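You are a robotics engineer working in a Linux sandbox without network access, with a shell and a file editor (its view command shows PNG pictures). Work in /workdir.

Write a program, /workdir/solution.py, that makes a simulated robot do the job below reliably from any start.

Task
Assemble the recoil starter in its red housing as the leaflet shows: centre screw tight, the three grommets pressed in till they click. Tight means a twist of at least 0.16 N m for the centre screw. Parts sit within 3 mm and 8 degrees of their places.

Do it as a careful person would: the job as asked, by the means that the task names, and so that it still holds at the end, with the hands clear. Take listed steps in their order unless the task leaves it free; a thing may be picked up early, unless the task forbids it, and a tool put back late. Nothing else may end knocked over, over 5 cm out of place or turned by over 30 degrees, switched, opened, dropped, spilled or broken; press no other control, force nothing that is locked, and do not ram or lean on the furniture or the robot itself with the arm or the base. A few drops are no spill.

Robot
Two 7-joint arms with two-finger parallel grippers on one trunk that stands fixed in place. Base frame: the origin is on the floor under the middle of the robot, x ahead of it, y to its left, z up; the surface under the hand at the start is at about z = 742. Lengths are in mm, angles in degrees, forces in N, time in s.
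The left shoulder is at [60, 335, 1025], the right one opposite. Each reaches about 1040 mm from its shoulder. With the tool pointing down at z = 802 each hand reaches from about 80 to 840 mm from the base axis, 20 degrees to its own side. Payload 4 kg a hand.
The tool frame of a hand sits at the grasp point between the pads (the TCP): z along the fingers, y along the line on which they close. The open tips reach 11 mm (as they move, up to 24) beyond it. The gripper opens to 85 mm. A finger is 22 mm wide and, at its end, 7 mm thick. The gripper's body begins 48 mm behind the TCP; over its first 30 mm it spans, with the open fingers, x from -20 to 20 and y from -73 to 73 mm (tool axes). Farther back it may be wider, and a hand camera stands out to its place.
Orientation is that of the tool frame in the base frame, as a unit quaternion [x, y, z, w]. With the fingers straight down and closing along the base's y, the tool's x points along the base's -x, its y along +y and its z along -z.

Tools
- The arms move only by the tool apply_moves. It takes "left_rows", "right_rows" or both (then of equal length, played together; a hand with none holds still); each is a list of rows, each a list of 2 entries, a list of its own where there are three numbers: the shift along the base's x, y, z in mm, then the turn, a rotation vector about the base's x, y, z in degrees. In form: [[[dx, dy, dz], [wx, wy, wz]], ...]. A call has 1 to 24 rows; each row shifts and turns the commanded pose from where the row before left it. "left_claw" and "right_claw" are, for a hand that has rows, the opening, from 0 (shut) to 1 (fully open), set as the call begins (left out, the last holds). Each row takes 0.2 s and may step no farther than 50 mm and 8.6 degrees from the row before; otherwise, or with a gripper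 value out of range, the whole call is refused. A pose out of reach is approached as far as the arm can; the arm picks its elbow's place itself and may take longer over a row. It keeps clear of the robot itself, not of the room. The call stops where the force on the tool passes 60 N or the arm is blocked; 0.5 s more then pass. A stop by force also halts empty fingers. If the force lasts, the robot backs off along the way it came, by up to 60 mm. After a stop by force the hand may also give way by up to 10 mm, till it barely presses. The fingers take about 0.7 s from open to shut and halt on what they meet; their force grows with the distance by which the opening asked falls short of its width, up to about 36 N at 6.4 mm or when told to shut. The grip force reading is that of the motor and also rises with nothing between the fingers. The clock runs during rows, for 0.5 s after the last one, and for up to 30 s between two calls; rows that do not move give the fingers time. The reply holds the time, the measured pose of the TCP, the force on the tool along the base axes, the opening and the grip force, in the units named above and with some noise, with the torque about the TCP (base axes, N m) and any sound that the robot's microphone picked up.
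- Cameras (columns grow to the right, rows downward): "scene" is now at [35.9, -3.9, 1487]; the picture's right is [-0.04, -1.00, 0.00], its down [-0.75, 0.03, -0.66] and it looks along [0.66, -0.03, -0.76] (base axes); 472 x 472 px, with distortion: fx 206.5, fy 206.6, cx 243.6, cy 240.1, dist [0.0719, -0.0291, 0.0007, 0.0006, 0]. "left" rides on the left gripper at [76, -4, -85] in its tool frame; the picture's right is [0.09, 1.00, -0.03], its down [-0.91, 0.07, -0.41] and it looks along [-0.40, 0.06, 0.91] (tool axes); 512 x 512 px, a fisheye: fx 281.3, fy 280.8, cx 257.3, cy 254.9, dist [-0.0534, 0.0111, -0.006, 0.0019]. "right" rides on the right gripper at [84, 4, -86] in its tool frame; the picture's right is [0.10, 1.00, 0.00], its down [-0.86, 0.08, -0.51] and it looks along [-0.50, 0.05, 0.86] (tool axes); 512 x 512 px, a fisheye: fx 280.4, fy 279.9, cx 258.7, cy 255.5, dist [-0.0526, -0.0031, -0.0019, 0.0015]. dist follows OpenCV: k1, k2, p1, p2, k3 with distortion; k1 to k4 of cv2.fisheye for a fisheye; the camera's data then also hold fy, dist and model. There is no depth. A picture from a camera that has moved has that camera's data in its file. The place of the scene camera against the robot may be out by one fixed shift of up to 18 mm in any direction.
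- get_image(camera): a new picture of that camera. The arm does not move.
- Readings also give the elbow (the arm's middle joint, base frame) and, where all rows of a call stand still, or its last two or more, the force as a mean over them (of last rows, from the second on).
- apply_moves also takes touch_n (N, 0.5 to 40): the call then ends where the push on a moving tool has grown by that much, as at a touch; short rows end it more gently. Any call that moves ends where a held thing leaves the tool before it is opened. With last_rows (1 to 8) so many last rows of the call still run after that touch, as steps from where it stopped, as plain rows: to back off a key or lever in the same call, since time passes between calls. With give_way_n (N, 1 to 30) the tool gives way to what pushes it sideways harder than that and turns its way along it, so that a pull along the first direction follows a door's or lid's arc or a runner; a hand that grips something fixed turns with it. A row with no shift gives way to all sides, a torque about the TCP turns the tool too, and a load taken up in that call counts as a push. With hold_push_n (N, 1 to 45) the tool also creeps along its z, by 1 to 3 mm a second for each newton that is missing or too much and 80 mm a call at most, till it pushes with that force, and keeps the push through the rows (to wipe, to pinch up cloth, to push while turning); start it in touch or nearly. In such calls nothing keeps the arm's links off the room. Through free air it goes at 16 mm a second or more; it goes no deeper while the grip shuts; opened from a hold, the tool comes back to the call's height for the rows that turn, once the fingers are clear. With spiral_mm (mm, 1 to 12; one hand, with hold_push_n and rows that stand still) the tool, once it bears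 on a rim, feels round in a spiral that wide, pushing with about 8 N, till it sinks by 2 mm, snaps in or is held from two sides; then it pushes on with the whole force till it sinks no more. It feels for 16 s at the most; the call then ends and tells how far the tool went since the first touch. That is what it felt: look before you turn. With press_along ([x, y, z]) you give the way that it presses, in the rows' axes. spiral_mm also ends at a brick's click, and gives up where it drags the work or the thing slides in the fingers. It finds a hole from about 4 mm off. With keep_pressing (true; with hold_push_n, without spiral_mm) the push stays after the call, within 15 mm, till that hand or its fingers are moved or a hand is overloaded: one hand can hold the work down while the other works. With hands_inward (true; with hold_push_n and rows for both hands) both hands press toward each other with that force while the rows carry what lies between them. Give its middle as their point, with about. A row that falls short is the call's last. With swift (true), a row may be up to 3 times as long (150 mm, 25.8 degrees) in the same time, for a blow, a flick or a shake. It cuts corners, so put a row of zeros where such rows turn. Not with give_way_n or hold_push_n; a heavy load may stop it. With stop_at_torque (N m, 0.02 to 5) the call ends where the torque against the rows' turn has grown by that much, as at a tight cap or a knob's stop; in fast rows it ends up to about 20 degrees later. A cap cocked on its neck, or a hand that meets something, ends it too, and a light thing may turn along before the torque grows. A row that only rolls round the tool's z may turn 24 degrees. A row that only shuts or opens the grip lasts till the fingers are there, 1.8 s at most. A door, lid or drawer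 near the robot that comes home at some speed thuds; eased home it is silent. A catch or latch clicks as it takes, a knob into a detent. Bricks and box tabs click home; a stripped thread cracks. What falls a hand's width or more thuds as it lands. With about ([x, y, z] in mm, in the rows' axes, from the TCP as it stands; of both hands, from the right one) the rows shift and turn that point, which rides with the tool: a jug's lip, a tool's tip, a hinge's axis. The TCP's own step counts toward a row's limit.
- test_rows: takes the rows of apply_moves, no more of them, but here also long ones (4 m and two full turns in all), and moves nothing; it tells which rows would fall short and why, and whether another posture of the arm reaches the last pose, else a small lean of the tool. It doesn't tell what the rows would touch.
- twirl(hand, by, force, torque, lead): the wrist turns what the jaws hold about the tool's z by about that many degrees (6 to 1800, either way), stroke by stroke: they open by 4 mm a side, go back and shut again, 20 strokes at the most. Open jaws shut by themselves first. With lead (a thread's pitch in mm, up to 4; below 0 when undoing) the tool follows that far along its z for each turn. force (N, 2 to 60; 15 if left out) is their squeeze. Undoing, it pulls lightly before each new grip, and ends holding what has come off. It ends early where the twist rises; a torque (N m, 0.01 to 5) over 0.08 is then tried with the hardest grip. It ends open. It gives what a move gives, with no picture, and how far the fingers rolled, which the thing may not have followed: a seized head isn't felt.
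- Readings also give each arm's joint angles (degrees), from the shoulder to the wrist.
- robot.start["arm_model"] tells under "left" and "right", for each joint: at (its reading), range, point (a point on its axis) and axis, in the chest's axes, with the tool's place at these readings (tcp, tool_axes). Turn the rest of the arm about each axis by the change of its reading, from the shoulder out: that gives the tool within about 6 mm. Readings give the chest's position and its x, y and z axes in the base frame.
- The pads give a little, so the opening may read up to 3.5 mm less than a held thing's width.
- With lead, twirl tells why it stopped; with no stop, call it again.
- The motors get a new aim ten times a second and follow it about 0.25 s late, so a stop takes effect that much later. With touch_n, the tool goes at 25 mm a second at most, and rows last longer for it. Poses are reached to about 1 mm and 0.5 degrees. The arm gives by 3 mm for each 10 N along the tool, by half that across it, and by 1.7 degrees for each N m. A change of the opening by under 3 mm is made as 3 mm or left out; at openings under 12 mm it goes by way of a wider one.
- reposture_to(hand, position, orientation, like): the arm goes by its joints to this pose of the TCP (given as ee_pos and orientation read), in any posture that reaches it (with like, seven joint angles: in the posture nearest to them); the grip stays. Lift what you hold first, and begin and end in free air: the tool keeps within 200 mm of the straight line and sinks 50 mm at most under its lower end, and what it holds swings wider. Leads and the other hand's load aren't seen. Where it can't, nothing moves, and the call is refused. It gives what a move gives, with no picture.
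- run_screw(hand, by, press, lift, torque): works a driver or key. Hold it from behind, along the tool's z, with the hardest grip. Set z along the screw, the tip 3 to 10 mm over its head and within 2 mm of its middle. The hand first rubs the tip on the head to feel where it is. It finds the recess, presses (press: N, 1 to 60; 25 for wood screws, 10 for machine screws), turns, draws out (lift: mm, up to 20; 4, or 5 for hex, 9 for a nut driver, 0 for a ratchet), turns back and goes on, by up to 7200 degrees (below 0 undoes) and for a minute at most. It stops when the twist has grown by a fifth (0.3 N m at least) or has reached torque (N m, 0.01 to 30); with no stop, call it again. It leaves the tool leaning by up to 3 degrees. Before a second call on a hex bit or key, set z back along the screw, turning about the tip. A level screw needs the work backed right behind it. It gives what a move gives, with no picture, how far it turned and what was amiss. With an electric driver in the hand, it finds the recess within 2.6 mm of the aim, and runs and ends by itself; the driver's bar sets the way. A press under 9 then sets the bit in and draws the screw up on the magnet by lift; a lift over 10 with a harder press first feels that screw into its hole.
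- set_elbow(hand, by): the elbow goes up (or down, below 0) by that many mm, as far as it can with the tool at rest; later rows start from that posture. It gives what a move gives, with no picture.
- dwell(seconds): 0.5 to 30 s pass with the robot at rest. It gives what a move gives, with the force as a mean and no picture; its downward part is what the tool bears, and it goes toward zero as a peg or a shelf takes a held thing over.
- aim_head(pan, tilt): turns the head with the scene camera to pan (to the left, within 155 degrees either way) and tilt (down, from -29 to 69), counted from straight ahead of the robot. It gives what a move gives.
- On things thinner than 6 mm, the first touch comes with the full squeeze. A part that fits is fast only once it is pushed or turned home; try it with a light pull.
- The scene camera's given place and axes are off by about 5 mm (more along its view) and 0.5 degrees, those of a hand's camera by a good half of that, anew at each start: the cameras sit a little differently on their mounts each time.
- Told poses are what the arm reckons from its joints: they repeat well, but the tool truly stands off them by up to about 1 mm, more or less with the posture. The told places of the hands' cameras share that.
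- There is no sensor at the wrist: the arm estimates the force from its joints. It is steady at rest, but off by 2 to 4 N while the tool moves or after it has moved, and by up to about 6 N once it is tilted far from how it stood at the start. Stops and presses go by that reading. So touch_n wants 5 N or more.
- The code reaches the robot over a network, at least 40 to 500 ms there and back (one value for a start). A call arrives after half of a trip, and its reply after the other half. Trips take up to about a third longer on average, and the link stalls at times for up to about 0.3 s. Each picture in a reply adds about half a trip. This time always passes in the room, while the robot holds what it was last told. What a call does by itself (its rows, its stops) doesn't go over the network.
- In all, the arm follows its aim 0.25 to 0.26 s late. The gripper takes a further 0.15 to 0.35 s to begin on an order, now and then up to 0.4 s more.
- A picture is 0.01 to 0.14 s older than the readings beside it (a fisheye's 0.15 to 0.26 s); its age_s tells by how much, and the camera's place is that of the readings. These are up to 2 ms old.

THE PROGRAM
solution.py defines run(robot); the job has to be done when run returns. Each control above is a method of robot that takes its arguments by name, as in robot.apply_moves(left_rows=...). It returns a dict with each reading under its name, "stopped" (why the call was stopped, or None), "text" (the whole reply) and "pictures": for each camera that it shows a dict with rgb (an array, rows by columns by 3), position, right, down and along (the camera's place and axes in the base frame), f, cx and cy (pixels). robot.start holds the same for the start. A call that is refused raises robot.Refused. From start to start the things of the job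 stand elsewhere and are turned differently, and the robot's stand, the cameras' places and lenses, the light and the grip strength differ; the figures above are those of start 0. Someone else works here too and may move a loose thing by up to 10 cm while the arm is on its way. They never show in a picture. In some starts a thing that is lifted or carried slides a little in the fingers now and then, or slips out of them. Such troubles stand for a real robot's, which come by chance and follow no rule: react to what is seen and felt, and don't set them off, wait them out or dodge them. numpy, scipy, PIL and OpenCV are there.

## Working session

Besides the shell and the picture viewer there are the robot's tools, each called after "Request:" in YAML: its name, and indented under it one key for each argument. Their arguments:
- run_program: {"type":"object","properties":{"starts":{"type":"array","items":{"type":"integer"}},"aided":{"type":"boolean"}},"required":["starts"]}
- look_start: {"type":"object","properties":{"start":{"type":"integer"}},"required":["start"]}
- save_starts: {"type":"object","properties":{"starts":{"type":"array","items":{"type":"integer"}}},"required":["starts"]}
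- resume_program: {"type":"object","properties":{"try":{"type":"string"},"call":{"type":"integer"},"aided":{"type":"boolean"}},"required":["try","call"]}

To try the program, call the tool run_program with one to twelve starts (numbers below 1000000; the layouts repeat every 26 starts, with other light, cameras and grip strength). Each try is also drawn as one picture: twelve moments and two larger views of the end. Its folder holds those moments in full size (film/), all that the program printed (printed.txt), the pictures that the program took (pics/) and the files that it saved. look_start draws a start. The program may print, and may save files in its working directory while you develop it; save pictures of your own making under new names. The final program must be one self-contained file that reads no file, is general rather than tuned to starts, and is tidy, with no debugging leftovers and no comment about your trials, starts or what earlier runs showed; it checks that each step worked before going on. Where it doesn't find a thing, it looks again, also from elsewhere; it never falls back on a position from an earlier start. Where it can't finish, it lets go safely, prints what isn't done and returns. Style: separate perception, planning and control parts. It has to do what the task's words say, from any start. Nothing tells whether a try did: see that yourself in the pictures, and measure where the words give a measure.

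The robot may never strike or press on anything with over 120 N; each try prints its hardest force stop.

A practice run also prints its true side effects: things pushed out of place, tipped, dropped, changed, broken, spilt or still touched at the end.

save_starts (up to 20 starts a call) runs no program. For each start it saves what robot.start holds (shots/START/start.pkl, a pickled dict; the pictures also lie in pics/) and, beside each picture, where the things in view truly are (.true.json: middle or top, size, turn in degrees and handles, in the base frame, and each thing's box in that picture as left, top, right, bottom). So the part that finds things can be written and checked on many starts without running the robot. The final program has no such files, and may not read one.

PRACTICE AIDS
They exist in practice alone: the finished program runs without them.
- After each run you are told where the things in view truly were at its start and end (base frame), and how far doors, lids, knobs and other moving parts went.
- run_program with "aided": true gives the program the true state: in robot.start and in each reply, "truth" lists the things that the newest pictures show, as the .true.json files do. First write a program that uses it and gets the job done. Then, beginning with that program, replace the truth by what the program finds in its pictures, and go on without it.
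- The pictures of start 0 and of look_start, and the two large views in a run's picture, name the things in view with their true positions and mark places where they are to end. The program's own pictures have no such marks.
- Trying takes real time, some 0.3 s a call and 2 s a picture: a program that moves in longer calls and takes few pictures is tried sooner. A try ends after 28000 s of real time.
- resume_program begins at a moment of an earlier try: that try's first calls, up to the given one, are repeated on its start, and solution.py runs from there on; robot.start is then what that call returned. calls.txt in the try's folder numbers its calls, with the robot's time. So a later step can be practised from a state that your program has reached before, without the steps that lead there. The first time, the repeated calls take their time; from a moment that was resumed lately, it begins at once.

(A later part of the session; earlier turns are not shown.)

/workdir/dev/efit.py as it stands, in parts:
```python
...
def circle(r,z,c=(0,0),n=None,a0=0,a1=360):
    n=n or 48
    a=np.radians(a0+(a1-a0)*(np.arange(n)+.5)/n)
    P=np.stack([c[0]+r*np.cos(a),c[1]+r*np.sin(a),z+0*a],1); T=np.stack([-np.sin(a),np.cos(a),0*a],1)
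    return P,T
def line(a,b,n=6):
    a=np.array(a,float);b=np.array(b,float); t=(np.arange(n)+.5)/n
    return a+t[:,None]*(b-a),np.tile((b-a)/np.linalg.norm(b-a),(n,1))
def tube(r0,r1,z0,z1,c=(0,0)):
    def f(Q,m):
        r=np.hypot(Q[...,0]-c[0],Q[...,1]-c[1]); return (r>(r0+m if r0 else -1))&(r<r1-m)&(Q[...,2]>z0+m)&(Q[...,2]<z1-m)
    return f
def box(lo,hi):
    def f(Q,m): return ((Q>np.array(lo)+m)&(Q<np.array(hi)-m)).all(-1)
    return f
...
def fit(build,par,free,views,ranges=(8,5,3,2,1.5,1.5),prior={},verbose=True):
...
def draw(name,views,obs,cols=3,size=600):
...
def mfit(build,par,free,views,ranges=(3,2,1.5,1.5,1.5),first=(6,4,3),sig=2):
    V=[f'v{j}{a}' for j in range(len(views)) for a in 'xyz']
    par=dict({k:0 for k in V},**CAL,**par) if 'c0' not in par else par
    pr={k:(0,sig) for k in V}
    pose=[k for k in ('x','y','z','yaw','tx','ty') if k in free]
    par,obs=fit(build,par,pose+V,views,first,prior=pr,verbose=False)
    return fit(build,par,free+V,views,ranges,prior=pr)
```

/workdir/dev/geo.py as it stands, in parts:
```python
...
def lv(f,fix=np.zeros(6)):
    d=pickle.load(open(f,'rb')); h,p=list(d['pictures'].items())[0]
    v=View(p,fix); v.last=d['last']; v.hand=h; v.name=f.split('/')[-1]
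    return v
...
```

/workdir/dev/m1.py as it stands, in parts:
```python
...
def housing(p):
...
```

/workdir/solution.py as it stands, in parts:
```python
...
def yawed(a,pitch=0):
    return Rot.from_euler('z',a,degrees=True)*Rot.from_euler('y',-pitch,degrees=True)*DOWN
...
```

View /workdir/pics/a.png

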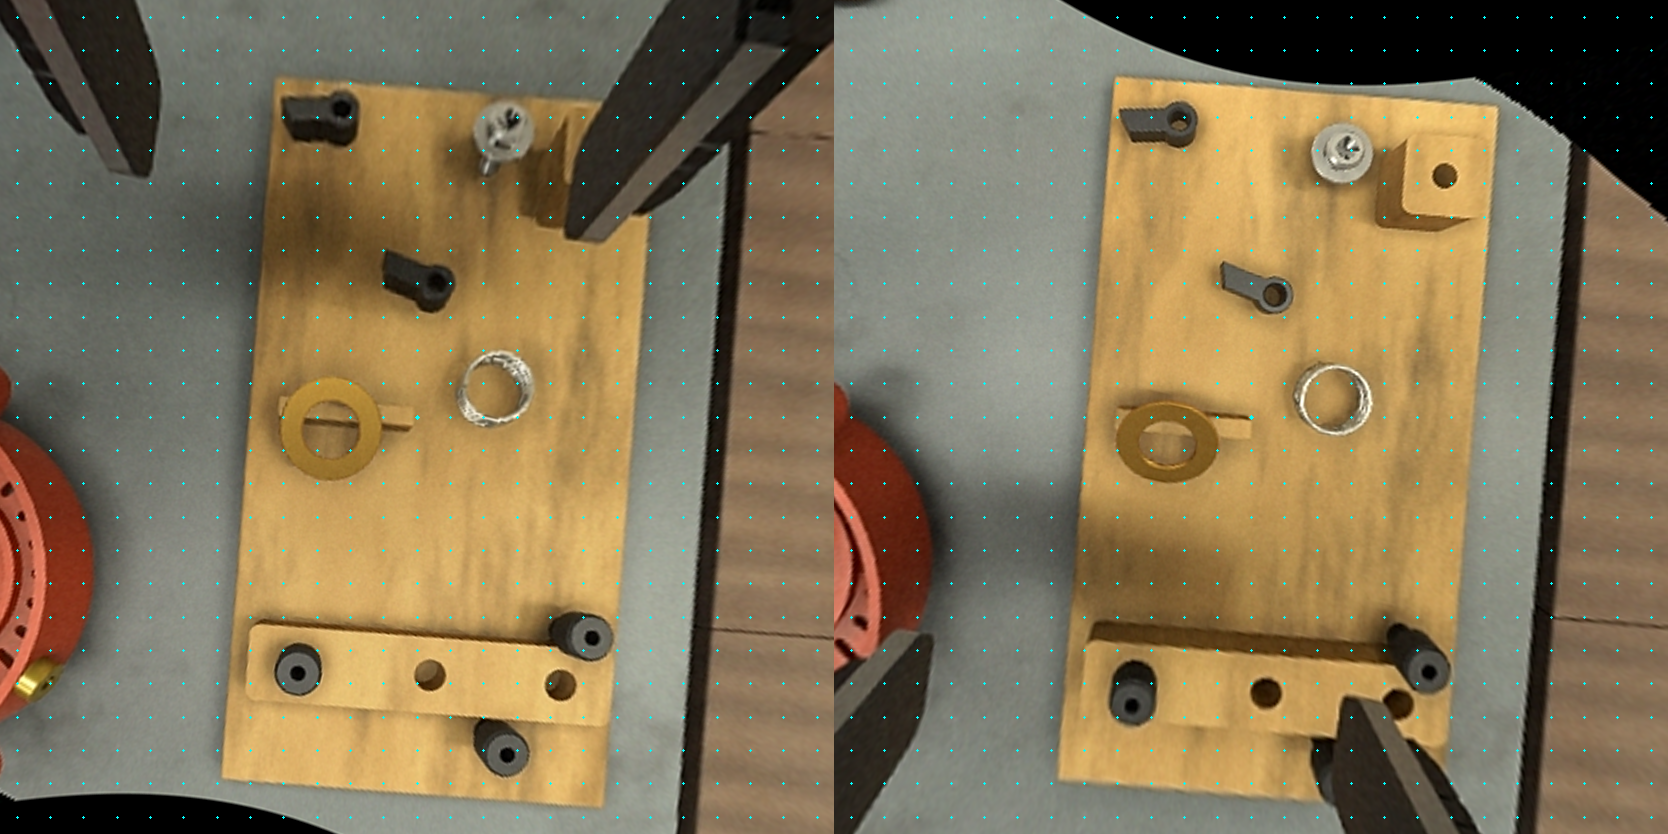

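```bash
cd /workdir/dev && cat > m9.py <<'E'
from efit import *
R='../runs/005_start53/'
def boxe(x0,x1,y0,y1,z0,z1,n=(12,12),m=2.5):
    E=[]
    for z in (z0,z1):
        E+=[line([x0+m,y,z],[x1-m,y,z],n[0]) for y in (y0,y1)]+[line([x,y0+m,z],[x,y1-m,z],n[1]) for x in (x0,x1)]
    return E,box([x0,y0,z0],[x1,y1,z1])
def tray(p):
    T=9.7
    B=[boxe(-p['W'],p['W'],-p['L'],p['L'],0,T,(40,60)),boxe(-p['rw'],p['rw'],p['ry']-p['rl'],p['ry']+p['rl'],T,T+p['rh'],(30,8)),
       boxe(p['bx']-p['bw'],p['bx']+p['bw'],p['by']-p['bw'],p['by']+p['bw'],T,T+p['bh']),boxe(p['ix']-p['iw'],p['ix']+p['iw'],p['iy']-p['il'],p['iy']+p['il'],T,T+p['ih'],(30,6),.5)]
    E=sum([b[0] for b in B],[])+[circle(p['hr'],T+p['rh'],(k*p['hx'],p['ry']),20) for k in (0,1)]+[circle(p['br'],T+p['bh'],(p['bx'],p['by']),20)]
    return E,[b[1] for b in B]
views=[lv(R+f'{k}.pkl') for k in ('shim_0','shim_60','shim_120','shim_180','shim_240','grommet_10_60','screw_10_60','screw_35_10','shim_side30')]
par=dict(x=588,y=-94.5,z=739,yaw=-86.2,W=57.3,L=105.5,rw=51,ry=-70.5,rl=11,rh=8,bx=41,by=81,bw=11,bh=15,ix=-27,iy=4,iw=19,il=2.8,ih=7.7,hr=4.5,hx=37,br=3.3)
par,obs=mfit(tray,par,[k for k in par if k!='z'],views,ranges=(6,5,4,3,2,2,1.5),first=(10,8,5))
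draw('../pics/a.png',[views[i] for i in (3,5,7)],[obs[i] for i in (3,5,7)])
cal={k:v for k,v in par.items() if k[0] in 'cv' and k[1].isdigit()}
def pawl(p):
    E=[];H=p['H'];w=p['w']
    for z in (0,H):
        E+=[circle(p['Ro'],z,n=24,a0=140,a1=400),circle(p['h'],z,n=20),line([-w,5,z],[-w,p['a']-.5,z],8),line([w,5,z],[w,p['b']-1,z],10),line([-w,p['a'],z],[w,p['b'],z],8)]
    return E,[tube(p['h'],p['Ro'],0,H),lambda Q,m:box([-w,3.5,0],[w,p['b'],H])(Q,m)&(Q[...,1]<p['a']+(Q[...,0]+w)/2/w*(p['b']-p['a'])-m)]
c=np.array([638,-84])+6*np.array([np.cos(np.radians(-105)),np.sin(np.radians(-105))])
p=dict(cal,x=c[0],y=c[1],z=748.7,yaw=-15,Ro=5.15,h=3,H=7.3,w=3.4,a=13.7,b=17.3)
p,obs=fit(pawl,p,['x','y','yaw'],views,(4,3,2)); p,obs=fit(pawl,p,'x y z yaw Ro h H w a b'.split(),views,(2,1.5,1.5))
def shim(p):
    return [circle(r,z) for r in (p['Ro'],p['h']) for z in (0,p['H'])],[tube(p['h'],p['Ro'],0,p['H'])]
q=dict(cal,x=590.5,y=-65,z=755.3,yaw=0,tx=2,ty=-26,Ro=14.55,h=8.3,H=1.55)
q,obs2=fit(shim,q,'x y z tx ty'.split(),views,(4,3,2)); q,obs2=fit(shim,q,'x y z tx ty Ro h'.split(),views,(2,1.5,1.5))
draw('../pics/b.png',[views[6],views[7],views[0]],[obs[6],obs[7],obs2[0]],size=450)
E
python3 m9.py | sed "s/, 'v0x.*//"
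```

```text
med 0.168 {'x': 592.84, 'y': -98.14, 'yaw': -86.53, 'W': 57.36, 'L': 105.64, 'rw': 54.9, 'ry': -73.52, 'rl': 11.46, 'rh': 0.12, 'bx': 41.47, 'by': 77.6, 'bw': 10.51, 'bh': 15.44, 'ix': -28.35, 'iy': -0.79, 'iw': 18.98, 'il': 3.4, 'ih': 6.94, 'hr': 4.58, 'hx': 41.49, 'br': 3.14
med 0.381 {'x': 636.18, 'y': -89.38, 'yaw': -14.18}
med 0.289 {'x': 636.1, 'y': -89.49, 'z': 748.77, 'yaw': -14.86, 'Ro': 5.04, 'h': 3.11, 'H': 6.96, 'w': 3.24, 'a': 13.88, 'b': 17.63}
med 0.434 {'x': 590.64, 'y': -65.12, 'z': 755.12, 'tx': 0.67, 'ty': -26.86}
med 0.355 {'x': 590.62, 'y': -65.2, 'z': 755.09, 'tx': 2.03, 'ty': -26.09, 'Ro': 14.27, 'h': 8.33}
```

View /workdir/pics/a.png

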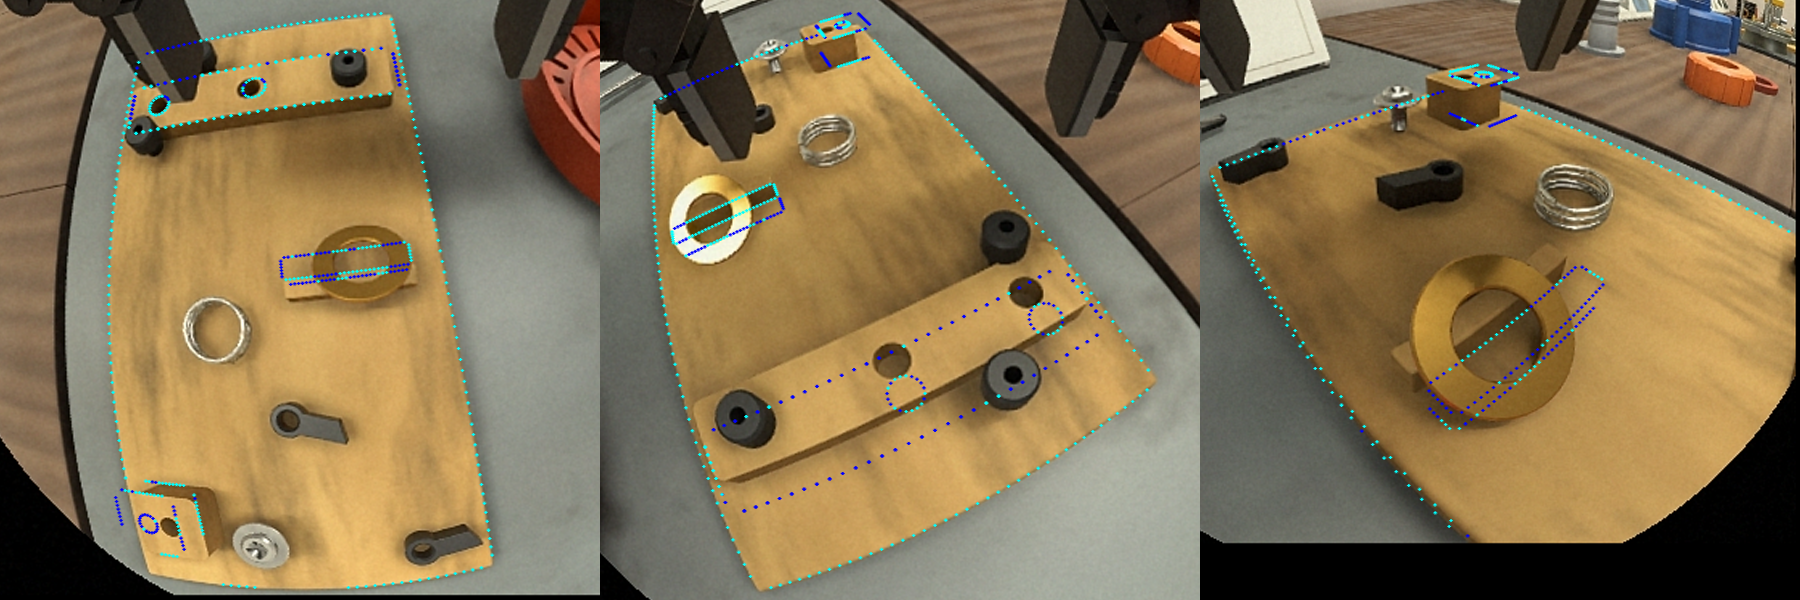

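```bash
cd /workdir/dev && sed -i 's/^par=dict(x=588.*/par=dict(x=592.8,y=-98.1,z=739,yaw=-86.5,W=57.3,L=105.6,rw=50.5,ry=-68,rl=10.7,rh=8.5,bx=36.8,by=78.5,bw=10.6,bh=15.4,ix=-28,iy=4.8,iw=19.2,il=2.9,ih=7.7,hr=4.4,hx=36.8,br=3.3)/; s/ranges=(6,5,4,3,2,2,1.5),first=(10,8,5)/ranges=(4,3,2,2,1.5),first=(8,5,3)/' m9.py; python3 m9.py | sed "s/, 'v0x.*//"
```

```text
med 0.157 {'x': 593.06, 'y': -98.21, 'yaw': -86.5, 'W': 57.34, 'L': 105.53, 'rw': 51.29, 'ry': -67.38, 'rl': 10.66, 'rh': 8.7, 'bx': 33.78, 'by': 77.44, 'bw': 10.56, 'bh': 15.49, 'ix': -28.76, 'iy': 5.14, 'iw': 18.83, 'il': 2.71, 'ih': 7.13, 'hr': 4.38, 'hx': 36.9, 'br': 3.15
med 0.388 {'x': 636.31, 'y': -89.44, 'yaw': -14.16}
med 0.253 {'x': 636.29, 'y': -89.54, 'z': 748.96, 'yaw': -14.49, 'Ro': 5.13, 'h': 2.75, 'H': 6.86, 'w': 3.26, 'a': 14.0, 'b': 17.5}
med 0.439 {'x': 590.72, 'y': -65.34, 'z': 755.18, 'tx': 0.19, 'ty': -28.43}
med 0.344 {'x': 590.6, 'y': -65.35, 'z': 755.24, 'tx': 1.55, 'ty': -26.36, 'Ro': 14.17, 'h': 8.37}
```

View /workdir/pics/a.png

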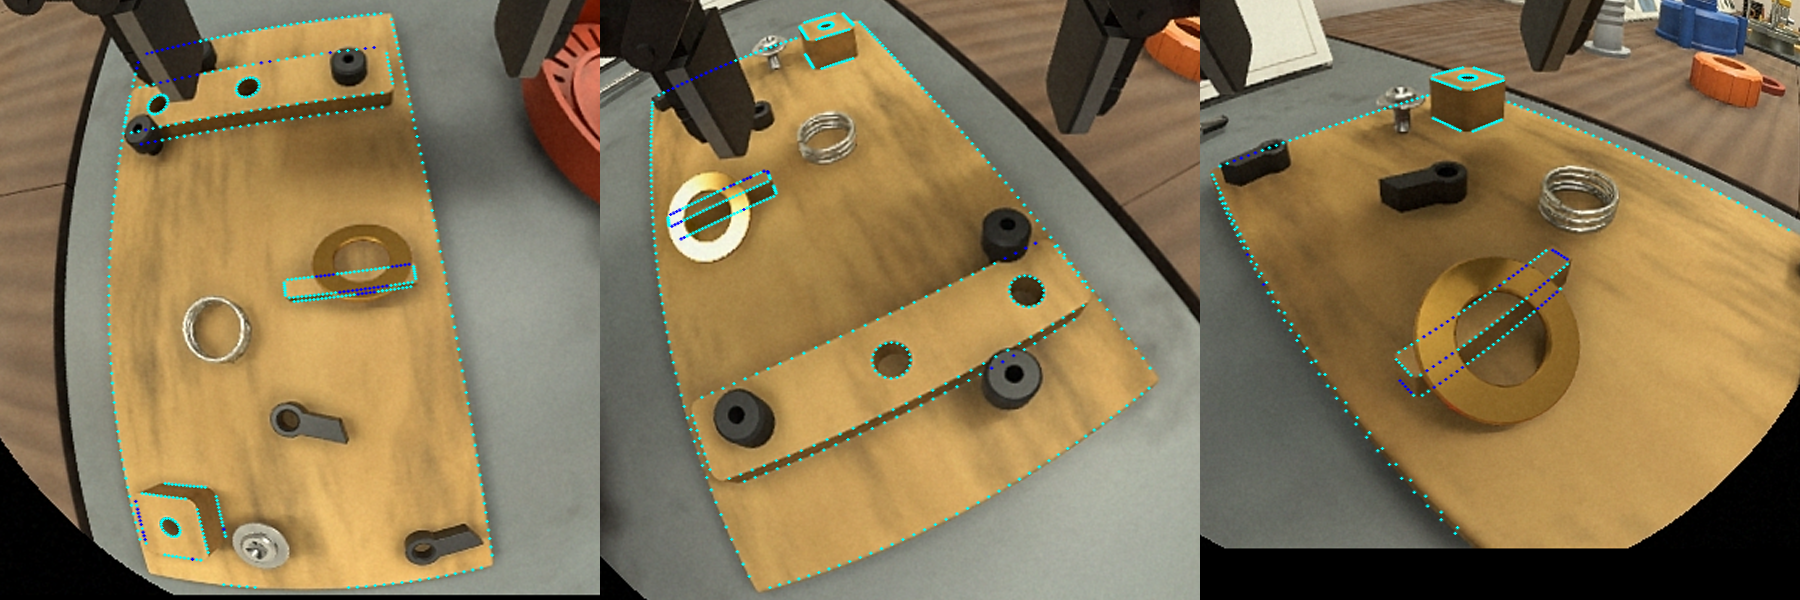

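```bash
mkdir -p /workdir/src && cd /workdir/src && cat > 10_geometry.py <<'E'
"""Assemble the recoil starter in its red housing.

Lengths are in mm, angles in degrees and forces in N.  A pose is a 4 x 4 matrix
that takes a thing's own frame to the robot's base frame.
"""
from dataclasses import dataclass, replace
from functools import cached_property, lru_cache
from itertools import product

import cv2
import numpy as np
from numpy.lib.stride_tricks import sliding_window_view
from numpy.linalg import inv, norm
from scipy.spatial.transform import Rotation

# =============================================================================
# Geometry
# =============================================================================

X, Y, Z = np.eye(3)


def turn(vector):
    return Rotation.from_rotvec(vector, degrees=True).as_matrix()


def turn_vector(rotation):
    return Rotation.from_matrix(rotation[:3, :3]).as_rotvec(degrees=True)


def pose(position=(0, 0, 0), rotation=np.eye(3)):
    result = np.eye(4)
    result[:3, :3], result[:3, 3] = rotation, position
    return result


def shifted(frame, shift):
    return pose(shift) @ frame


def transform(frame, points):
    return np.asarray(points, float) @ frame[:3, :3].T + frame[:3, 3]


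def unit(vectors):
    return vectors / (norm(vectors, axis=-1, keepdims=True) + 1e-12)


def bearing(angle):
    angle = np.radians(angle)
    return np.stack([np.cos(angle), np.sin(angle), np.zeros_like(angle)], -1)


def azimuth(vector):
    return np.degrees(np.arctan2(vector[1], vector[0]))


def wrap(angle, period=360):
    return (angle + period / 2) % period - period / 2


def angle_between(a, b):
    return np.degrees(np.arctan2(norm(np.cross(a, b)), np.dot(a, b)))


def swing(a, b):
    """The shortest turn, as a vector, that takes direction a to direction b."""
    return unit(np.cross(a, b)) * angle_between(a, b)


class Tube:
    """An upright cylinder or ring; a gap cuts the ring open on its -y side."""

    def __init__(self, inner, outer, bottom, top, at=(0, 0), bevel=0.0, gap=0.0):
        self.inner, self.outer, self.bottom, self.top = inner, outer, bottom, top
        self.at, self.bevel, self.gap = np.array([at[0], at[1], 0.0]), bevel, gap

    def contains(self, points):
        x, y, z = np.moveaxis(points - self.at, -1, 0)
        radius = np.hypot(x, y)
        return ((radius >= self.inner) & (radius < self.outer) & (z > self.bottom)
                & (z < self.top) & ((y > 0) | (abs(x) >= self.gap)))

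    def blocks(self, points, rays):
        near, far = slab(points, rays, self.bottom, self.top)
        start, along = (points - self.at)[:, :2], rays[:, :2]
        closest = np.clip(-(start * along).sum(1) / ((along ** 2).sum(1) + 1e-12), near, far)
        least, first, last = (norm(start + t[:, None] * along, axis=1) for t in (closest, near, far))
        return (near < far) & (least < self.outer - 0.05) & (np.maximum(first, last) > self.inner + 0.05)

    def edges(self):
        """Yields points, tangents, the normals of the two faces that meet, and the bevel."""
        for radius, side, bevel in ((self.outer, 1, self.bevel), (self.inner, -1, 0)):
            if radius > 0:
                count = int(np.clip(radius * 5, 16, 96))
                angles = (np.arange(count) + 0.5) * 360 / count
                for height, up in ((self.top, 1), (self.bottom, -1)):
                    yield (self.at + radius * bearing(angles) + height * Z, bearing(angles + 90),
                           side * bearing(angles), up * Z, bevel)

    def flanks(self, eye):
        """The two lines that bound the cylinder as seen from the eye."""
        distance = norm((eye - self.at)[:2])
        heights = np.arange(self.bottom + 1.5, self.top - 1, 1.2)
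        if distance < self.outer + 0.25 * abs(eye[2] - self.top):
            return np.zeros((0, 3))
        spread = np.degrees(np.arccos(self.outer / distance)) * np.array([1, -1])
        feet = self.at + self.outer * bearing(azimuth(eye - self.at) + spread)
        return (feet[:, None] + heights[:, None] * Z).reshape(-1, 3)


class Prism:
    """An upright convex prism, with its corners counter-clockwise."""

    def __init__(self, corners, bottom, top, bevel=0.0):
        self.corners = np.array([(x, y, 0.0) for x, y in corners])
        self.bottom, self.top, self.bevel = bottom, top, bevel
        self.sides = np.roll(self.corners, -1, 0) - self.corners
        self.normals = unit(np.cross(self.sides, Z))
        self.offsets = (self.normals * self.corners).sum(1)

    def contains(self, points):
        height = points[..., 2]
        return (points @ self.normals.T < self.offsets).all(-1) & (height > self.bottom) & (height < self.top)

    def blocks(self, points, rays):
        near, far = slab(points, rays, self.bottom, self.top)
        rate = rays @ self.normals.T + 1e-12
        crossing = (self.offsets - 0.05 - points @ self.normals.T) / rate
        return (np.maximum(near, np.where(rate < 0, crossing, -np.inf).max(1))
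                < np.minimum(far, np.where(rate > 0, crossing, np.inf).min(1)))

    def edges(self):
        for corner, side, normal in zip(self.corners, self.sides, self.normals):
            count = int(np.clip(norm(side) / 1.1, 1, 48))
            steps = (np.arange(count)[:, None] + 1) / (count + 1)
            for height, up in ((self.top, 1), (self.bottom, -1)):
                yield corner + steps * side + height * Z, np.tile(unit(side), (count, 1)), normal, up * Z, self.bevel

    def flanks(self, eye):
        """The upright edges between a face that looks at the eye and one that does not."""
        facing = self.normals @ eye > self.offsets + 0.2 * abs(eye[2] - self.top)
        feet = self.corners[facing != np.roll(facing, 1)]
        return (feet[:, None] + np.arange(self.bottom + 1.5, self.top - 1, 1.5)[:, None] * Z).reshape(-1, 3)


def slab(points, rays, bottom, top):
    """The stretch of each ray that lies between two heights."""
    crossing = (np.array([[bottom + 0.05], [top - 0.05]]) - points[:, 2]) / (rays[:, 2] + 1e-12)
    return np.maximum(crossing.min(0), 0), crossing.max(0)


def box(x, y, z, bevel=0.0):
    (x0, x1), (y0, y1) = sorted(x), sorted(y)
    return Prism([(x0, y0), (x1, y0), (x1, y1), (x0, y1)], *z, bevel)


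class Shape:
    """A union of solids, with sample points on the edges that the union keeps."""

    def __init__(self, name, *solids):
        self.name, self.solids = name, solids
        self.height = max(solid.top for solid in solids)

    @cached_property
    def edges(self):
        """Rows of the sharp edge's point, the point on its bevel, and the tangent."""
        rows = []
        for solid in self.solids:
            for points, tangents, out, up, bevel in solid.edges():
                filled = sum(self.contains(points + 0.15 * (a * out + b * up)).astype(int)
                             for a, b in product((1, -1), (1, -1)))
                drawn = points - (filled == 1)[:, None] * bevel / 2 * (out + up)
                rows.append(np.stack([points, drawn, tangents], 1)[filled % 2 == 1])
        return np.concatenate(rows)

    @cached_property
    def radius(self):
        return norm(self.edges[:, 0, :2], axis=1).max()

    def contains(self, points):
        return np.any([solid.contains(points) for solid in self.solids], 0)

    def hides(self, points, eye):
        rays = unit(eye - points)
        return np.any([solid.blocks(points, rays) for solid in self.solids], 0)

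    def outline(self, eye):
        """Points and tangents of the edges that can be seen from the eye."""
        flanks = np.concatenate([solid.flanks(eye) for solid in self.solids])
        rows = np.concatenate([self.edges, np.stack([flanks, flanks, np.tile(Z, (len(flanks), 1))], 1)])
        rows = rows[~self.hides(rows[:, 0], eye)]
        return rows[:, 1], rows[:, 2]


@dataclass(frozen=True, eq=False)
class Body:
    """A shape at a pose and scale; support tells how well the pictures bear it out."""
    shape: Shape
    frame: np.ndarray
    scale: float = 1.0
    support: float = 0.0

    def point(self, local):
        return transform(self.frame, np.asarray(local, float) * self.scale)

    def local(self, points):
        return (points - self.frame[:3, 3]) @ self.frame[:3, :3] / self.scale

    def at(self, frame):
        return replace(self, frame=frame)

    @property
    def position(self):
        return self.frame[:3, 3]

    @property
    def axis(self):
        return self.frame[:3, 2]

    @property
    def middle(self):
        return self.point(Z * self.shape.height / 2)

    @property
    def yaw(self):
        return azimuth(self.frame[:3, 0])

    @property
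    def tilt(self):
        return angle_between(self.axis, Z)

    @property
    def cloud(self):
        return self.point(self.shape.edges[:, 0])


# The parts at their nominal size.  The whole kit shares one scale, which is measured.
EARS = [62 * bearing(angle) for angle in (90, 210, 330)]
PIN = 19.6
HOUSING = Shape("housing", Tube(51.9, 55, 0, 28), Tube(0, 51.9, 0, 4), Tube(29.6, 32.8, 4, 8, gap=3.6),
                Tube(3.2, 8, 4, 44, bevel=0.8), Tube(3.2, 5.1, 44, 46, bevel=0.5),
                *(Tube(4.4, 7.75, 20, 28, at=ear) for ear in EARS))
CASSETTE = Shape("spring cassette", Tube(27.5, 29, 0, 11), Tube(9.7, 27.5, 0, 10), Tube(8.5, 9.7, 0, 10.7),
                 box((-2.8, 2.8), (-34.9, -28.5), (0, 11)))
SHIM = Shape("shim", Tube(8.55, 15, 0, 1.6))
PULLEY = Shape("rope pulley", Tube(8.4, 48, 0, 9.9), Tube(8.4, 28, 9.9, 19),
               *(solid for s in (1, -1) for solid in (
                   Tube(0, 2.45, 19, 26, at=(s * PIN, 0), bevel=1.0),
                   box((s * 12.7, s * 14.8), (s * 8, s * 14), (19, 23)),
                   box((s * 24.3, s * 26.4), (s * 6.5, s * 10.9), (19, 23)))))
PAWL = Shape("pawl", Tube(2.95, 5.3, 0, 7.5, bevel=0.4),
             Prism([(-3.5, 3), (3.5, 3), (3.5, 18.1), (-3.5, 14.3)], 0, 7.5, bevel=0.3))
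SPRING = Shape("friction spring", Tube(9.2, 10.7, 0, 8, bevel=0.4))
PLATE = Shape("friction plate", Tube(25.4, 27, 0, 9, bevel=0.3), Tube(5.6, 25.4, 0, 2))
SCREW = Shape("centre screw", Tube(0, 2.9, 0, 11.2, bevel=0.6), Tube(0, 8.5, 11.2, 12.1),
              Tube(0, 5, 12.1, 16, bevel=1.0))
GROMMET = Shape("grommet", Tube(2.1, 3.75, 0, 8, bevel=0.6), Tube(2.1, 6.5, 8, 16, bevel=0.8))
TRAY = Shape("tray", box((-59, 59), (-109, 109), (0, 10)), box((-53, 53), (-80.5, -58.5), (10, 19)),
             box((24, 46), (69, 91), (10, 26)), box((-49, -10), (2.4, 8.2), (10, 18)))


def tip_reach(width):
    """How far the fingertips reach beyond the TCP at this opening."""
    return np.sqrt(57.15 ** 2 - (width / 2 - 5.9) ** 2) - 32.9


def hand_boxes(width):
    """Centres and half sizes, in the tool frame, of boxes that hold the hand's +y half."""
    inner, tip = width / 2, tip_reach(width)
    spans = np.array([[(-11, 11), (inner, inner + 7.5), (tip - 37.5, tip)],
                      [(-8, 8), (inner + 6, inner + 13.5), (tip - 40, tip - 9)],
                      [(-20, 20), (inner + 1, inner + 33), (tip - 70, tip - 37)],
                      [(-38, 38), (-1, 64), (-80, -46)]])
    return spans.mean(2), (spans[..., 1] - spans[..., 0]) / 2


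@lru_cache(maxsize=None)
def hand_shape(width):
    centres, halves = hand_boxes(width)
    return Shape("hand", *(box(*zip(centre * (1, side, 1) - half, centre * (1, side, 1) + half))
                           for centre, half in zip(centres, halves + 0.5) for side in (1, -1)))


class Pads:
    """The edges of the finger pads that a hand's own camera sees, in the tool frame."""

    def __init__(self, width):
        inner, tip = width / 2, tip_reach(width)
        lines = [((-11, inner, tip - 32), (-11, inner, tip - 5), 14),
                 ((-7, inner, tip), (7, inner, tip), 10),
                 ((11, inner + 1, tip - 3.3), (11, inner + 6, tip - 3.3), 6),
                 ((11, inner + 1.5, tip - 35), (11, inner + 1.5, tip - 5), 14),
                 ((11, inner + 6.5, tip - 35), (11, inner + 6.5, tip - 5), 14),
                 ((11, inner + 2.5, tip - 37.5), (11, inner + 5.5, tip - 37.5), 6)]
        points = np.concatenate([np.linspace(a, b, n) for a, b, n in lines])
        tangents = np.concatenate([np.tile(unit(np.subtract(b, a)), (n, 1)) for a, b, n in lines])
        self.points = np.concatenate([points, points * (1, -1, 1)])
        self.tangents = np.concatenate([tangents, tangents])

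    def outline(self, eye):
        return self.points, self.tangents


E
cat > 20_vision.py <<'E'
# =============================================================================
# Perception: cameras, and fitting shapes to the edges in their pictures
# =============================================================================

MARGIN = 64


class View:
    """One fisheye picture with the pose of its camera and of the hand that carries it."""

    def __init__(self, picture, camera, tool, width):
        self.rgb = picture["rgb"]
        self.focal = np.array([picture["f"], picture.get("fy", picture["f"])])
        self.centre = np.array([picture["cx"], picture["cy"]])
        self.distortion = np.append(np.asarray(picture["dist"], float)[3::-1], 1)
        self.camera, self.tool, self.width = camera, tool, width
        self.hand = Body(hand_shape(round(width * 2) / 2), tool)
        self.directions = {}

    @property
    def eye(self):
        return self.camera[:3, 3]

    @cached_property
    def smooth(self):
        return cv2.GaussianBlur(self.rgb.astype(np.float32), (0, 0), 0.6)

    def project(self, points):
        local = (points - self.eye) @ self.camera[:3, :3]
        radius = norm(local[..., :2], axis=-1) + 1e-9
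        angle = np.minimum(np.arctan2(radius, local[..., 2]), 1.5)
        bent = angle * np.polyval(self.distortion, angle ** 2)
        return local[..., :2] * (bent / radius)[..., None] * self.focal + self.centre

    def on_plane(self, pixels, height):
        """Where the rays through these pixels meet a level plane."""
        flat = (np.asarray(pixels, float) - self.centre) / self.focal
        angle = bent = norm(flat, axis=-1, keepdims=True)
        for _ in range(8):
            angle = bent / np.polyval(self.distortion, angle ** 2)
        rays = np.concatenate([unit(flat) * np.sin(angle), np.cos(angle)], -1) @ self.camera[:3, :3].T
        return self.eye + rays * (height - self.eye[2]) / rays[..., 2:]

    def inside(self, pixels):
        size = np.array(self.rgb.shape[1::-1])
        return (((pixels > 5) & (pixels < size - 6)).all(-1)
                & (norm(pixels - size / 2, axis=-1) < 0.53 * size[0]))

    def sees(self, points, others=()):
        seen = self.inside(self.project(points))
        for other in (self.hand, *others):
            seen &= ~other.shape.hides(other.local(points), other.local(self.eye))
        return seen

    def outline(self, body, others=()):
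        """The body's visible edge samples: points, pixels and normals in the picture."""
        local, tangents = body.shape.outline(body.local(self.eye))
        points = body.point(local)
        if not isinstance(body.shape, Pads):
            seen = self.sees(points, others)
            points, tangents = points[seen], tangents[seen]
        pixels = self.project(points)
        along = unit(self.project(points + 0.1 * tangents @ body.frame[:3, :3].T) - pixels)
        return points, pixels, along[:, ::-1] * (1, -1)

    def colours(self, pixels):
        grid = np.asarray(pixels, np.float32).reshape(len(pixels), -1, 2)
        values = cv2.remap(self.smooth, grid, None, cv2.INTER_CUBIC, borderMode=cv2.BORDER_REPLICATE)
        return values.reshape(*np.shape(pixels)[:-1], 3)

    def nearest_edges(self, pixels, normals, reach):
        """For each sample, the offset along its normal to the likeliest edge, and a weight."""
        steps = np.arange(-reach - 1, reach + 1.01, 0.5)
        lines = pixels[:, None] + normals[:, None] * steps[:, None]
        along = (normals[:, ::-1] * (1, -1))[:, None]
        profile = sum(self.colours(lines + k * along) for k in (-1, 0, 1)) / 3
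        slope = norm(profile[:, 2:] - profile[:, :-2], axis=2)
        before, middle, after = slope[:, :-2], slope[:, 1:-1], slope[:, 2:]
        steps = steps[2:-2]
        merit = ((middle >= before) & (middle > after)) * np.sqrt(middle) * np.exp(-(steps / reach) ** 2)
        pick = np.arange(len(pixels)), merit.argmax(1)
        fine = 0.25 * (before - after)[pick] / np.minimum((before - 2 * middle + after)[pick], -1e-6)
        weight = np.clip((middle[pick] - 3) / 10, 0, 1) * (merit[pick] > 0)
        return np.where(weight > 0, steps[pick[1]] + fine, 0), weight

    def edge_directions(self, blur):
        """A padded complex picture: twice the gradient's angle, with its strength up to 1."""
        if blur not in self.directions:
            soft = cv2.GaussianBlur(np.log(self.rgb.astype(np.float32) + 25), (0, 0), blur)
            gradient = (cv2.Sobel(soft, -1, 1, 0) + 1j * cv2.Sobel(soft, -1, 0, 1)) * blur / 8
            field = (gradient ** 2).sum(2) / ((abs(gradient) ** 2).sum(2) + 0.06 ** 2)
            self.directions[blur] = np.pad(field.astype(np.complex64), MARGIN)
        return self.directions[blur]

    def match(self, body, reach, blur, others=()):
        """How well the body's outline matches for each shift of up to reach pixels."""
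        _, pixels, normals = self.outline(body, others)
        if len(pixels) < 12:
            return np.zeros((2 * reach + 1,) * 2)
        keep = np.linspace(0, len(pixels) - 1, min(len(pixels), 160)).astype(int)
        columns, rows = (np.round(pixels[keep]).astype(int) + MARGIN - reach).T
        windows = sliding_window_view(self.edge_directions(blur), (2 * reach + 1,) * 2)[rows, columns]
        weights = ((normals[keep] @ (1, -1j)) ** 2).astype(np.complex64)
        share = len(pixels) / len(body.shape.outline(body.local(self.eye))[0])
        return np.tensordot(weights, windows, 1).real / len(keep) * min(1, share / 0.6)


def support(view, body, others=()):
    """The share of the body's visible outline that lies on an edge of the picture."""
    _, pixels, normals = view.outline(body, others)
    if len(pixels) < 8:
        return 0.0
    offset, weight = view.nearest_edges(pixels, normals, 1.5)
    columns, rows = (np.round(pixels).astype(int) + MARGIN).T
    aligned = (view.edge_directions(1.0)[rows, columns] * (normals @ (1, -1j)) ** 2)
    return float(np.mean(weight * (abs(offset) < 1) * (abs(np.angle(aligned)) < 0.9)))


def fit(views, body, spread, axes=np.eye(3), reaches=(4, 3, 2, 1.5, 1.5), others=(), start=None):
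    """Moves the body till its outline lies on the pictures' edges.

    spread tells how far the body may be off: along and about the three axes, and in
    percent of its scale.  A zero holds that freedom fixed.
    """
    spread = np.append(spread, np.zeros(7 - len(spread)))
    basis = np.eye(7)
    basis[:3, :3] = basis[3:6, 3:6] = axes
    basis = (basis * spread)[:, spread > 0]
    prior, body = body, start or body
    for reach in reaches:
        middle, slopes, offsets, weights = body.middle, [], [], []
        for view in views:
            points, pixels, normals = view.outline(body, others)
            if len(points) < 8:
                continue
            pull = np.stack([((view.project(points + 0.1 * e) - pixels) * normals).sum(1) * 10
                             for e in (X, Y, Z)], 1)
            lever = points - middle
            slopes.append(np.column_stack([pull, np.radians(np.cross(lever, pull)), (lever * pull).sum(1) / 100]))
            offset, weight = view.nearest_edges(pixels, normals, reach)
            offsets.append(offset)
            weights.append(weight)
        if not slopes:
            return replace(body, support=0.0)
        slopes, offsets, weights = np.concatenate(slopes) @ basis, np.concatenate(offsets), np.concatenate(weights)
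        drift = np.linalg.pinv(basis) @ np.r_[middle - prior.middle, turn_vector(body.frame @ inv(prior.frame)),
                                              100 * np.log(body.scale / prior.scale)]
        step = np.zeros(len(drift))
        for _ in range(5):
            trust = weights / (1 + ((offsets - slopes @ step) / (0.3 * reach)) ** 2)
            step = np.linalg.solve(slopes.T * trust @ slopes + np.eye(len(step)), slopes.T @ (trust * offsets) - drift)
        step = basis @ step
        growth, rotation = np.exp(step[6] / 100), turn(step[3:6])
        position = middle + step[:3] + growth * rotation @ (body.position - middle)
        body = Body(body.shape, pose(position, rotation @ body.frame[:3, :3]), body.scale * growth)
    return replace(body, support=np.mean([support(view, body, others) for view in views]))


def slide(view, body, reach, blur=1.0, others=()):
    """Slides the body, at its height, to the best match within reach pixels."""
    scores = view.match(body, reach, blur, others)
    row, column = np.unravel_index(scores.argmax(), scores.shape)
    top = body.point(Z * body.shape.height * 0.75)
    target = view.on_plane(view.project(top) + (column - reach, row - reach), top[2])
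    return replace(body, frame=shifted(body.frame, target - top), support=scores.max())


def distinct(bodies, distance, count):
    """The best supported bodies that lie apart from each other."""
    kept = []
    for body in sorted(bodies, key=lambda b: -b.support):
        if len(kept) < count and all(norm((body.middle - other.middle)[:2]) > distance for other in kept):
            kept.append(body)
    return kept


def search(view, guesses, centre, radius, count, blur=1.0, others=()):
    """The best places within the radius for any of the guesses, which are bodies over the origin."""
    reach, found = 20, []
    rows, columns = np.mgrid[reach:view.rgb.shape[0]:2 * reach - 4, reach:view.rgb.shape[1]:2 * reach - 4]
    tiles = np.stack([columns, rows], -1).reshape(-1, 2)
    spots = view.on_plane(tiles[view.inside(tiles)], guesses[0].middle[2])
    spots = spots[norm((spots - view.eye)[:, :2], axis=1) < 1.5 * (view.eye[2] - spots[:, 2])]
    slack = norm(spots - view.eye, axis=1) * 1.5 * reach / view.focal[0]
    for spot in spots[norm((spots - centre)[:, :2], axis=1) < radius + slack]:
        for guess in guesses:
            found.append(slide(view, guess.at(shifted(guess.frame, spot * (1, 1, 0))), reach, blur, others))
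    found = [body for body in found if norm((body.middle - centre)[:2]) < radius]
    return [slide(view, body, 4, blur, others) for body in distinct(found, 6, count)]


def calibrate(views):
    """The shift and turn, in the tool frame, by which the told camera sees its own pads displaced."""
    errors, weights = [], []
    for view in views:
        pads = Body(Pads(view.width), view.tool)
        ray = unit(pads.position - view.eye)
        starts = [slide(view, pads.at(shifted(pads.frame, depth * ray)), 22) for depth in np.arange(-8, 8.1, 1.0)]
        seen = fit([view], pads, (4, 4, 4, 0.3, 0.3, 0.3), start=max(starts, key=lambda b: b.support),
                   reaches=(3, 2, 1.5, 1.5, 1.5))
        error = inv(view.tool) @ seen.frame
        errors.append(np.r_[error[:3, 3], turn_vector(error)])
        weights.append(seen.support ** 6 + 1e-9)
    error = np.average(errors, 0, weights)
    return pose(error[:3], turn(error[3:])), errors, weights


E
sed -i 's/^    """The edges of the finger pads that a hand.s own camera sees, in the tool frame."""/&\n    height = 0.0/' 10_geometry.py
cat > 40_control.py <<'E'
# =============================================================================
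# Control
# =============================================================================

STILL = [[0, 0, 0], [0, 0, 0]]
FULL_OPENING = 85.0


class Trouble(Exception):
    """Something did not go as planned."""


class Arm:
    """One arm with its hand and camera.  aim is the commanded pose, tool the measured one."""

    def __init__(self, robot, side):
        self.robot, self.side = robot, side
        self.reach = Reach(robot.start, side)
        self.read(robot.start)
        self.aim = self.tool
        self.mounts = []
        self.correction = np.eye(4)

    def read(self, reply):
        self.reply = reply
        self.tool = pose(reply[self.side + "_ee_pos"],
                         Rotation.from_quat(reply[self.side + "_orientation"]).as_matrix())
        self.width = reply[self.side + "_width"]
        self.force = np.array(reply[self.side + "_contact_force"])
        self.torque = np.array(reply[self.side + "_wrist_torque"])

    def play(self, frames, opening=None, **options):
        """Runs through these commanded poses, one a row.  Tells whether the move was stopped."""
        if opening is not None:
            options[self.side + "_claw"] = float(np.clip(opening / FULL_OPENING, 0, 1))
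        for first in range(0, len(frames), 24):
            chunk = [self.aim, *frames[first:first + 24]]
            rows = [[(b - a)[:3, 3].tolist(), turn_vector(b @ inv(a)).tolist()] for a, b in zip(chunk, chunk[1:])]
            self.read(self.robot.apply_moves(**{self.side + "_rows": rows}, **options))
            self.aim = chunk[-1]
            if self.reply["stopped"]:
                passed = [blend(a, b, t) for a, b in zip(chunk, chunk[1:]) for t in np.linspace(0, 1, 21)]
                self.aim = min(passed, key=lambda frame: separation(frame, self.tool))
                if separation(self.aim, self.tool) > 3:
                    self.aim = self.tool
                return True
        return False

    def move(self, *targets, step=40.0, rest=0, opening=None, **options):
        frames = [self.aim]
        for target in targets:
            frames += self.reach.path(frames[-1], target, step)
        return self.play(frames[1:] + frames[-1:] * rest, opening, **options)

    def wait(self, rows=3, opening=None):
        self.play([self.aim] * rows, opening)

    def look(self):
        picture = self.robot.get_image(camera=self.side)["pictures"][self.side]
        axes = np.array([picture["right"], picture["down"], picture["along"]], float).T
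        told = pose(picture["position"], Rotation.from_matrix(axes).as_matrix())
        self.mounts.append(inv(self.tool) @ told)
        mount = np.mean(self.mounts, 0)
        mount = pose(mount[:3, 3], Rotation.from_matrix(mount[:3, :3]).as_matrix())
        tool = told @ inv(mount)
        self.mount = self.correction @ mount
        return View(picture, tool @ self.mount, tool, self.width)


E
cat > 30_planning.py <<'E'
# =============================================================================
# Planning: what an arm reaches, and how the fingers keep clear of things
# =============================================================================

DOWN = np.diag([-1.0, 1.0, -1.0])


def attitude(yaw, pitch=0.0):
    """A tool's rotation: fingers down, pitched away from the camera's side, and yawed."""
    return turn(Z * yaw) @ turn(-Y * pitch) @ DOWN


def blend(a, b, share):
    rotation = turn(share * turn_vector(b @ inv(a))) @ a[:3, :3]
    return pose(a[:3, 3] + share * (b - a)[:3, 3], rotation)


def separation(a, b):
    """Distance between two poses, with a degree counted as a millimetre."""
    return np.hypot(norm((a - b)[:3, 3]), norm(turn_vector(a @ inv(b))))


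class Reach:
    """How far one arm stretches and how far its wrist rolls."""

    def __init__(self, start, side):
        model = start["arm_model"][side]
        joints = np.array(model["point"])
        self.shoulder = joints[1] + start["chest position"]
        self.span = norm(joints[3] - joints[1]) + norm(joints[5] - joints[3]) - 14
        self.hand_length = norm(model["tcp"] - joints[5])
        self.sense = 1 if side == "left" else -1

    def spare(self, tool):
        """How much farther the wrist could go from the shoulder."""
        return self.span - norm(transform(tool, -Z * self.hand_length) - self.shoulder)

    def split(self, tool):
        """The tool's lean, and its yaw counted without passing the wrist's stop."""
        lean = swing(-Z, tool[:3, 2])
        yaw = azimuth(turn(-lean) @ -tool[:3, 0])
        middle = azimuth(tool[:3, 3] - self.shoulder) + self.sense * 145
        return lean, middle + wrap(yaw - middle)

    def roll(self, tool):
        """How far the wrist is rolled from where the camera faces the shoulder."""
        return self.sense * (self.split(tool)[1] - azimuth(tool[:3, 3] - self.shoulder))

    def allows(self, tool):
        return self.spare(tool) > 0 and -10 < self.roll(tool) < 300

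    def path(self, a, b, step):
        (lean_a, yaw_a), (lean_b, yaw_b) = self.split(a), self.split(b)
        shift = (b - a)[:3, 3]
        count = int(max(norm(shift) / step, (abs(yaw_b - yaw_a) + norm(lean_b - lean_a)) / 8.4)) + 1
        return [pose(a[:3, 3] + t * shift, turn(lean_a + t * (lean_b - lean_a)) @ attitude(yaw_a + t * (yaw_b - yaw_a)))
                for t in np.arange(1, count + 1) / count]


E
cat > ../dev/dbg.py <<'E'

# ---- development wrapper ----
import pickle as _pk, json as _js
class _Rec:
    def __init__(s,robot): s._r=robot; s.start=robot.start; s.Refused=robot.Refused; s.log=[('start',{},robot.start)]
    def __getattr__(s,n):
        f=getattr(s._r,n)
        def g(**kw):
            r=f(**kw); s.log.append((n,kw,r)); return r
        return g
_run=run
def run(robot):
    rec=_Rec(robot); np.set_printoptions(precision=2,suppress=True,linewidth=200)
    try: _run(rec)
    finally:
        for n,kw,r in rec.log:
            for p in r.get('pictures',{}).values():
                if 'rgb' in p: p['png']=cv2.imencode('.png',p.pop('rgb'))[1]
        _pk.dump(rec.log,open('log.pkl','wb'))
E
cat > ../dev/exp1.py <<'E'
def run(robot):
    L,R=Arm(robot,'left'),Arm(robot,'right')
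    rng=np.random.default_rng(0)
    L.move(pose([420,380,1000],attitude(0)))
    for base in ([560,30,850],[690,0,830]):
      res={k:[] for k in 'plain dither dither+down repeat repeat_end nudge'.split()}
      for k in range(7):
        T=pose(np.array(base)+rng.uniform(-15,15,3),attitude(rng.uniform(-120,20)))
        err=lambda T:(transform(R.tool,Z*28)-transform(T,Z*28))
        R.move(shifted(T,rng.uniform(-30,30,3)*[1,1,0]+Z*30))
        R.move(shifted(T,Z*10)); R.move(T,step=2,rest=2); res['plain'].append(err(T)); e=err(T)
        A=shifted(T,-e); R.move(shifted(A,Z*6),A,step=2,rest=2); res['repeat'].append(err(T))
        R.move(shifted(A,-Z*4),step=2,rest=2); res['repeat_end'].append(err(shifted(T,-Z*4)))
        fr=[]
        for i in range(16):
            a=2.2*(1-i/16); d=bearing(i*90.)*a+Z*a*np.cos(i*np.pi/2+.8)
            fr.append(shifted(T,d))
        R.play(fr+[T]*3); res['dither'].append(err(T))
        R.move(shifted(T,-Z*4),step=2,rest=2); res['dither+down'].append(err(shifted(T,-Z*4)))
        for j in range(1,5):
            e=err(shifted(T,-Z*(2+2*j)))*[1,1,0]
            R.move(shifted(R.aim,-Z*2-e*.8),step=2,rest=1)
        res['nudge'].append(err(shifted(T,-Z*12)))
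      print(base,R.reach.spare(T))
      for k,v in res.items(): print(k,np.sqrt(np.mean(np.square(v),0)),norm(np.array(v)[:,:2],axis=1))
E
cd /workdir; cat > mk.sh <<'E'
#!/bin/bash
# usage: mk.sh [extra files]  -> joins the sources into solution.py
cat /workdir/src/*.py "$@" > /workdir/solution.py; cat /workdir/src/*.py > /workdir/dev/core.py
E
chmod +x mk.sh; ./mk.sh dev/exp1.py dev/dbg.py; df -h /workdir | tail -1
```

```text
/dev/vda        252G  1.6G   80G   2% /
```

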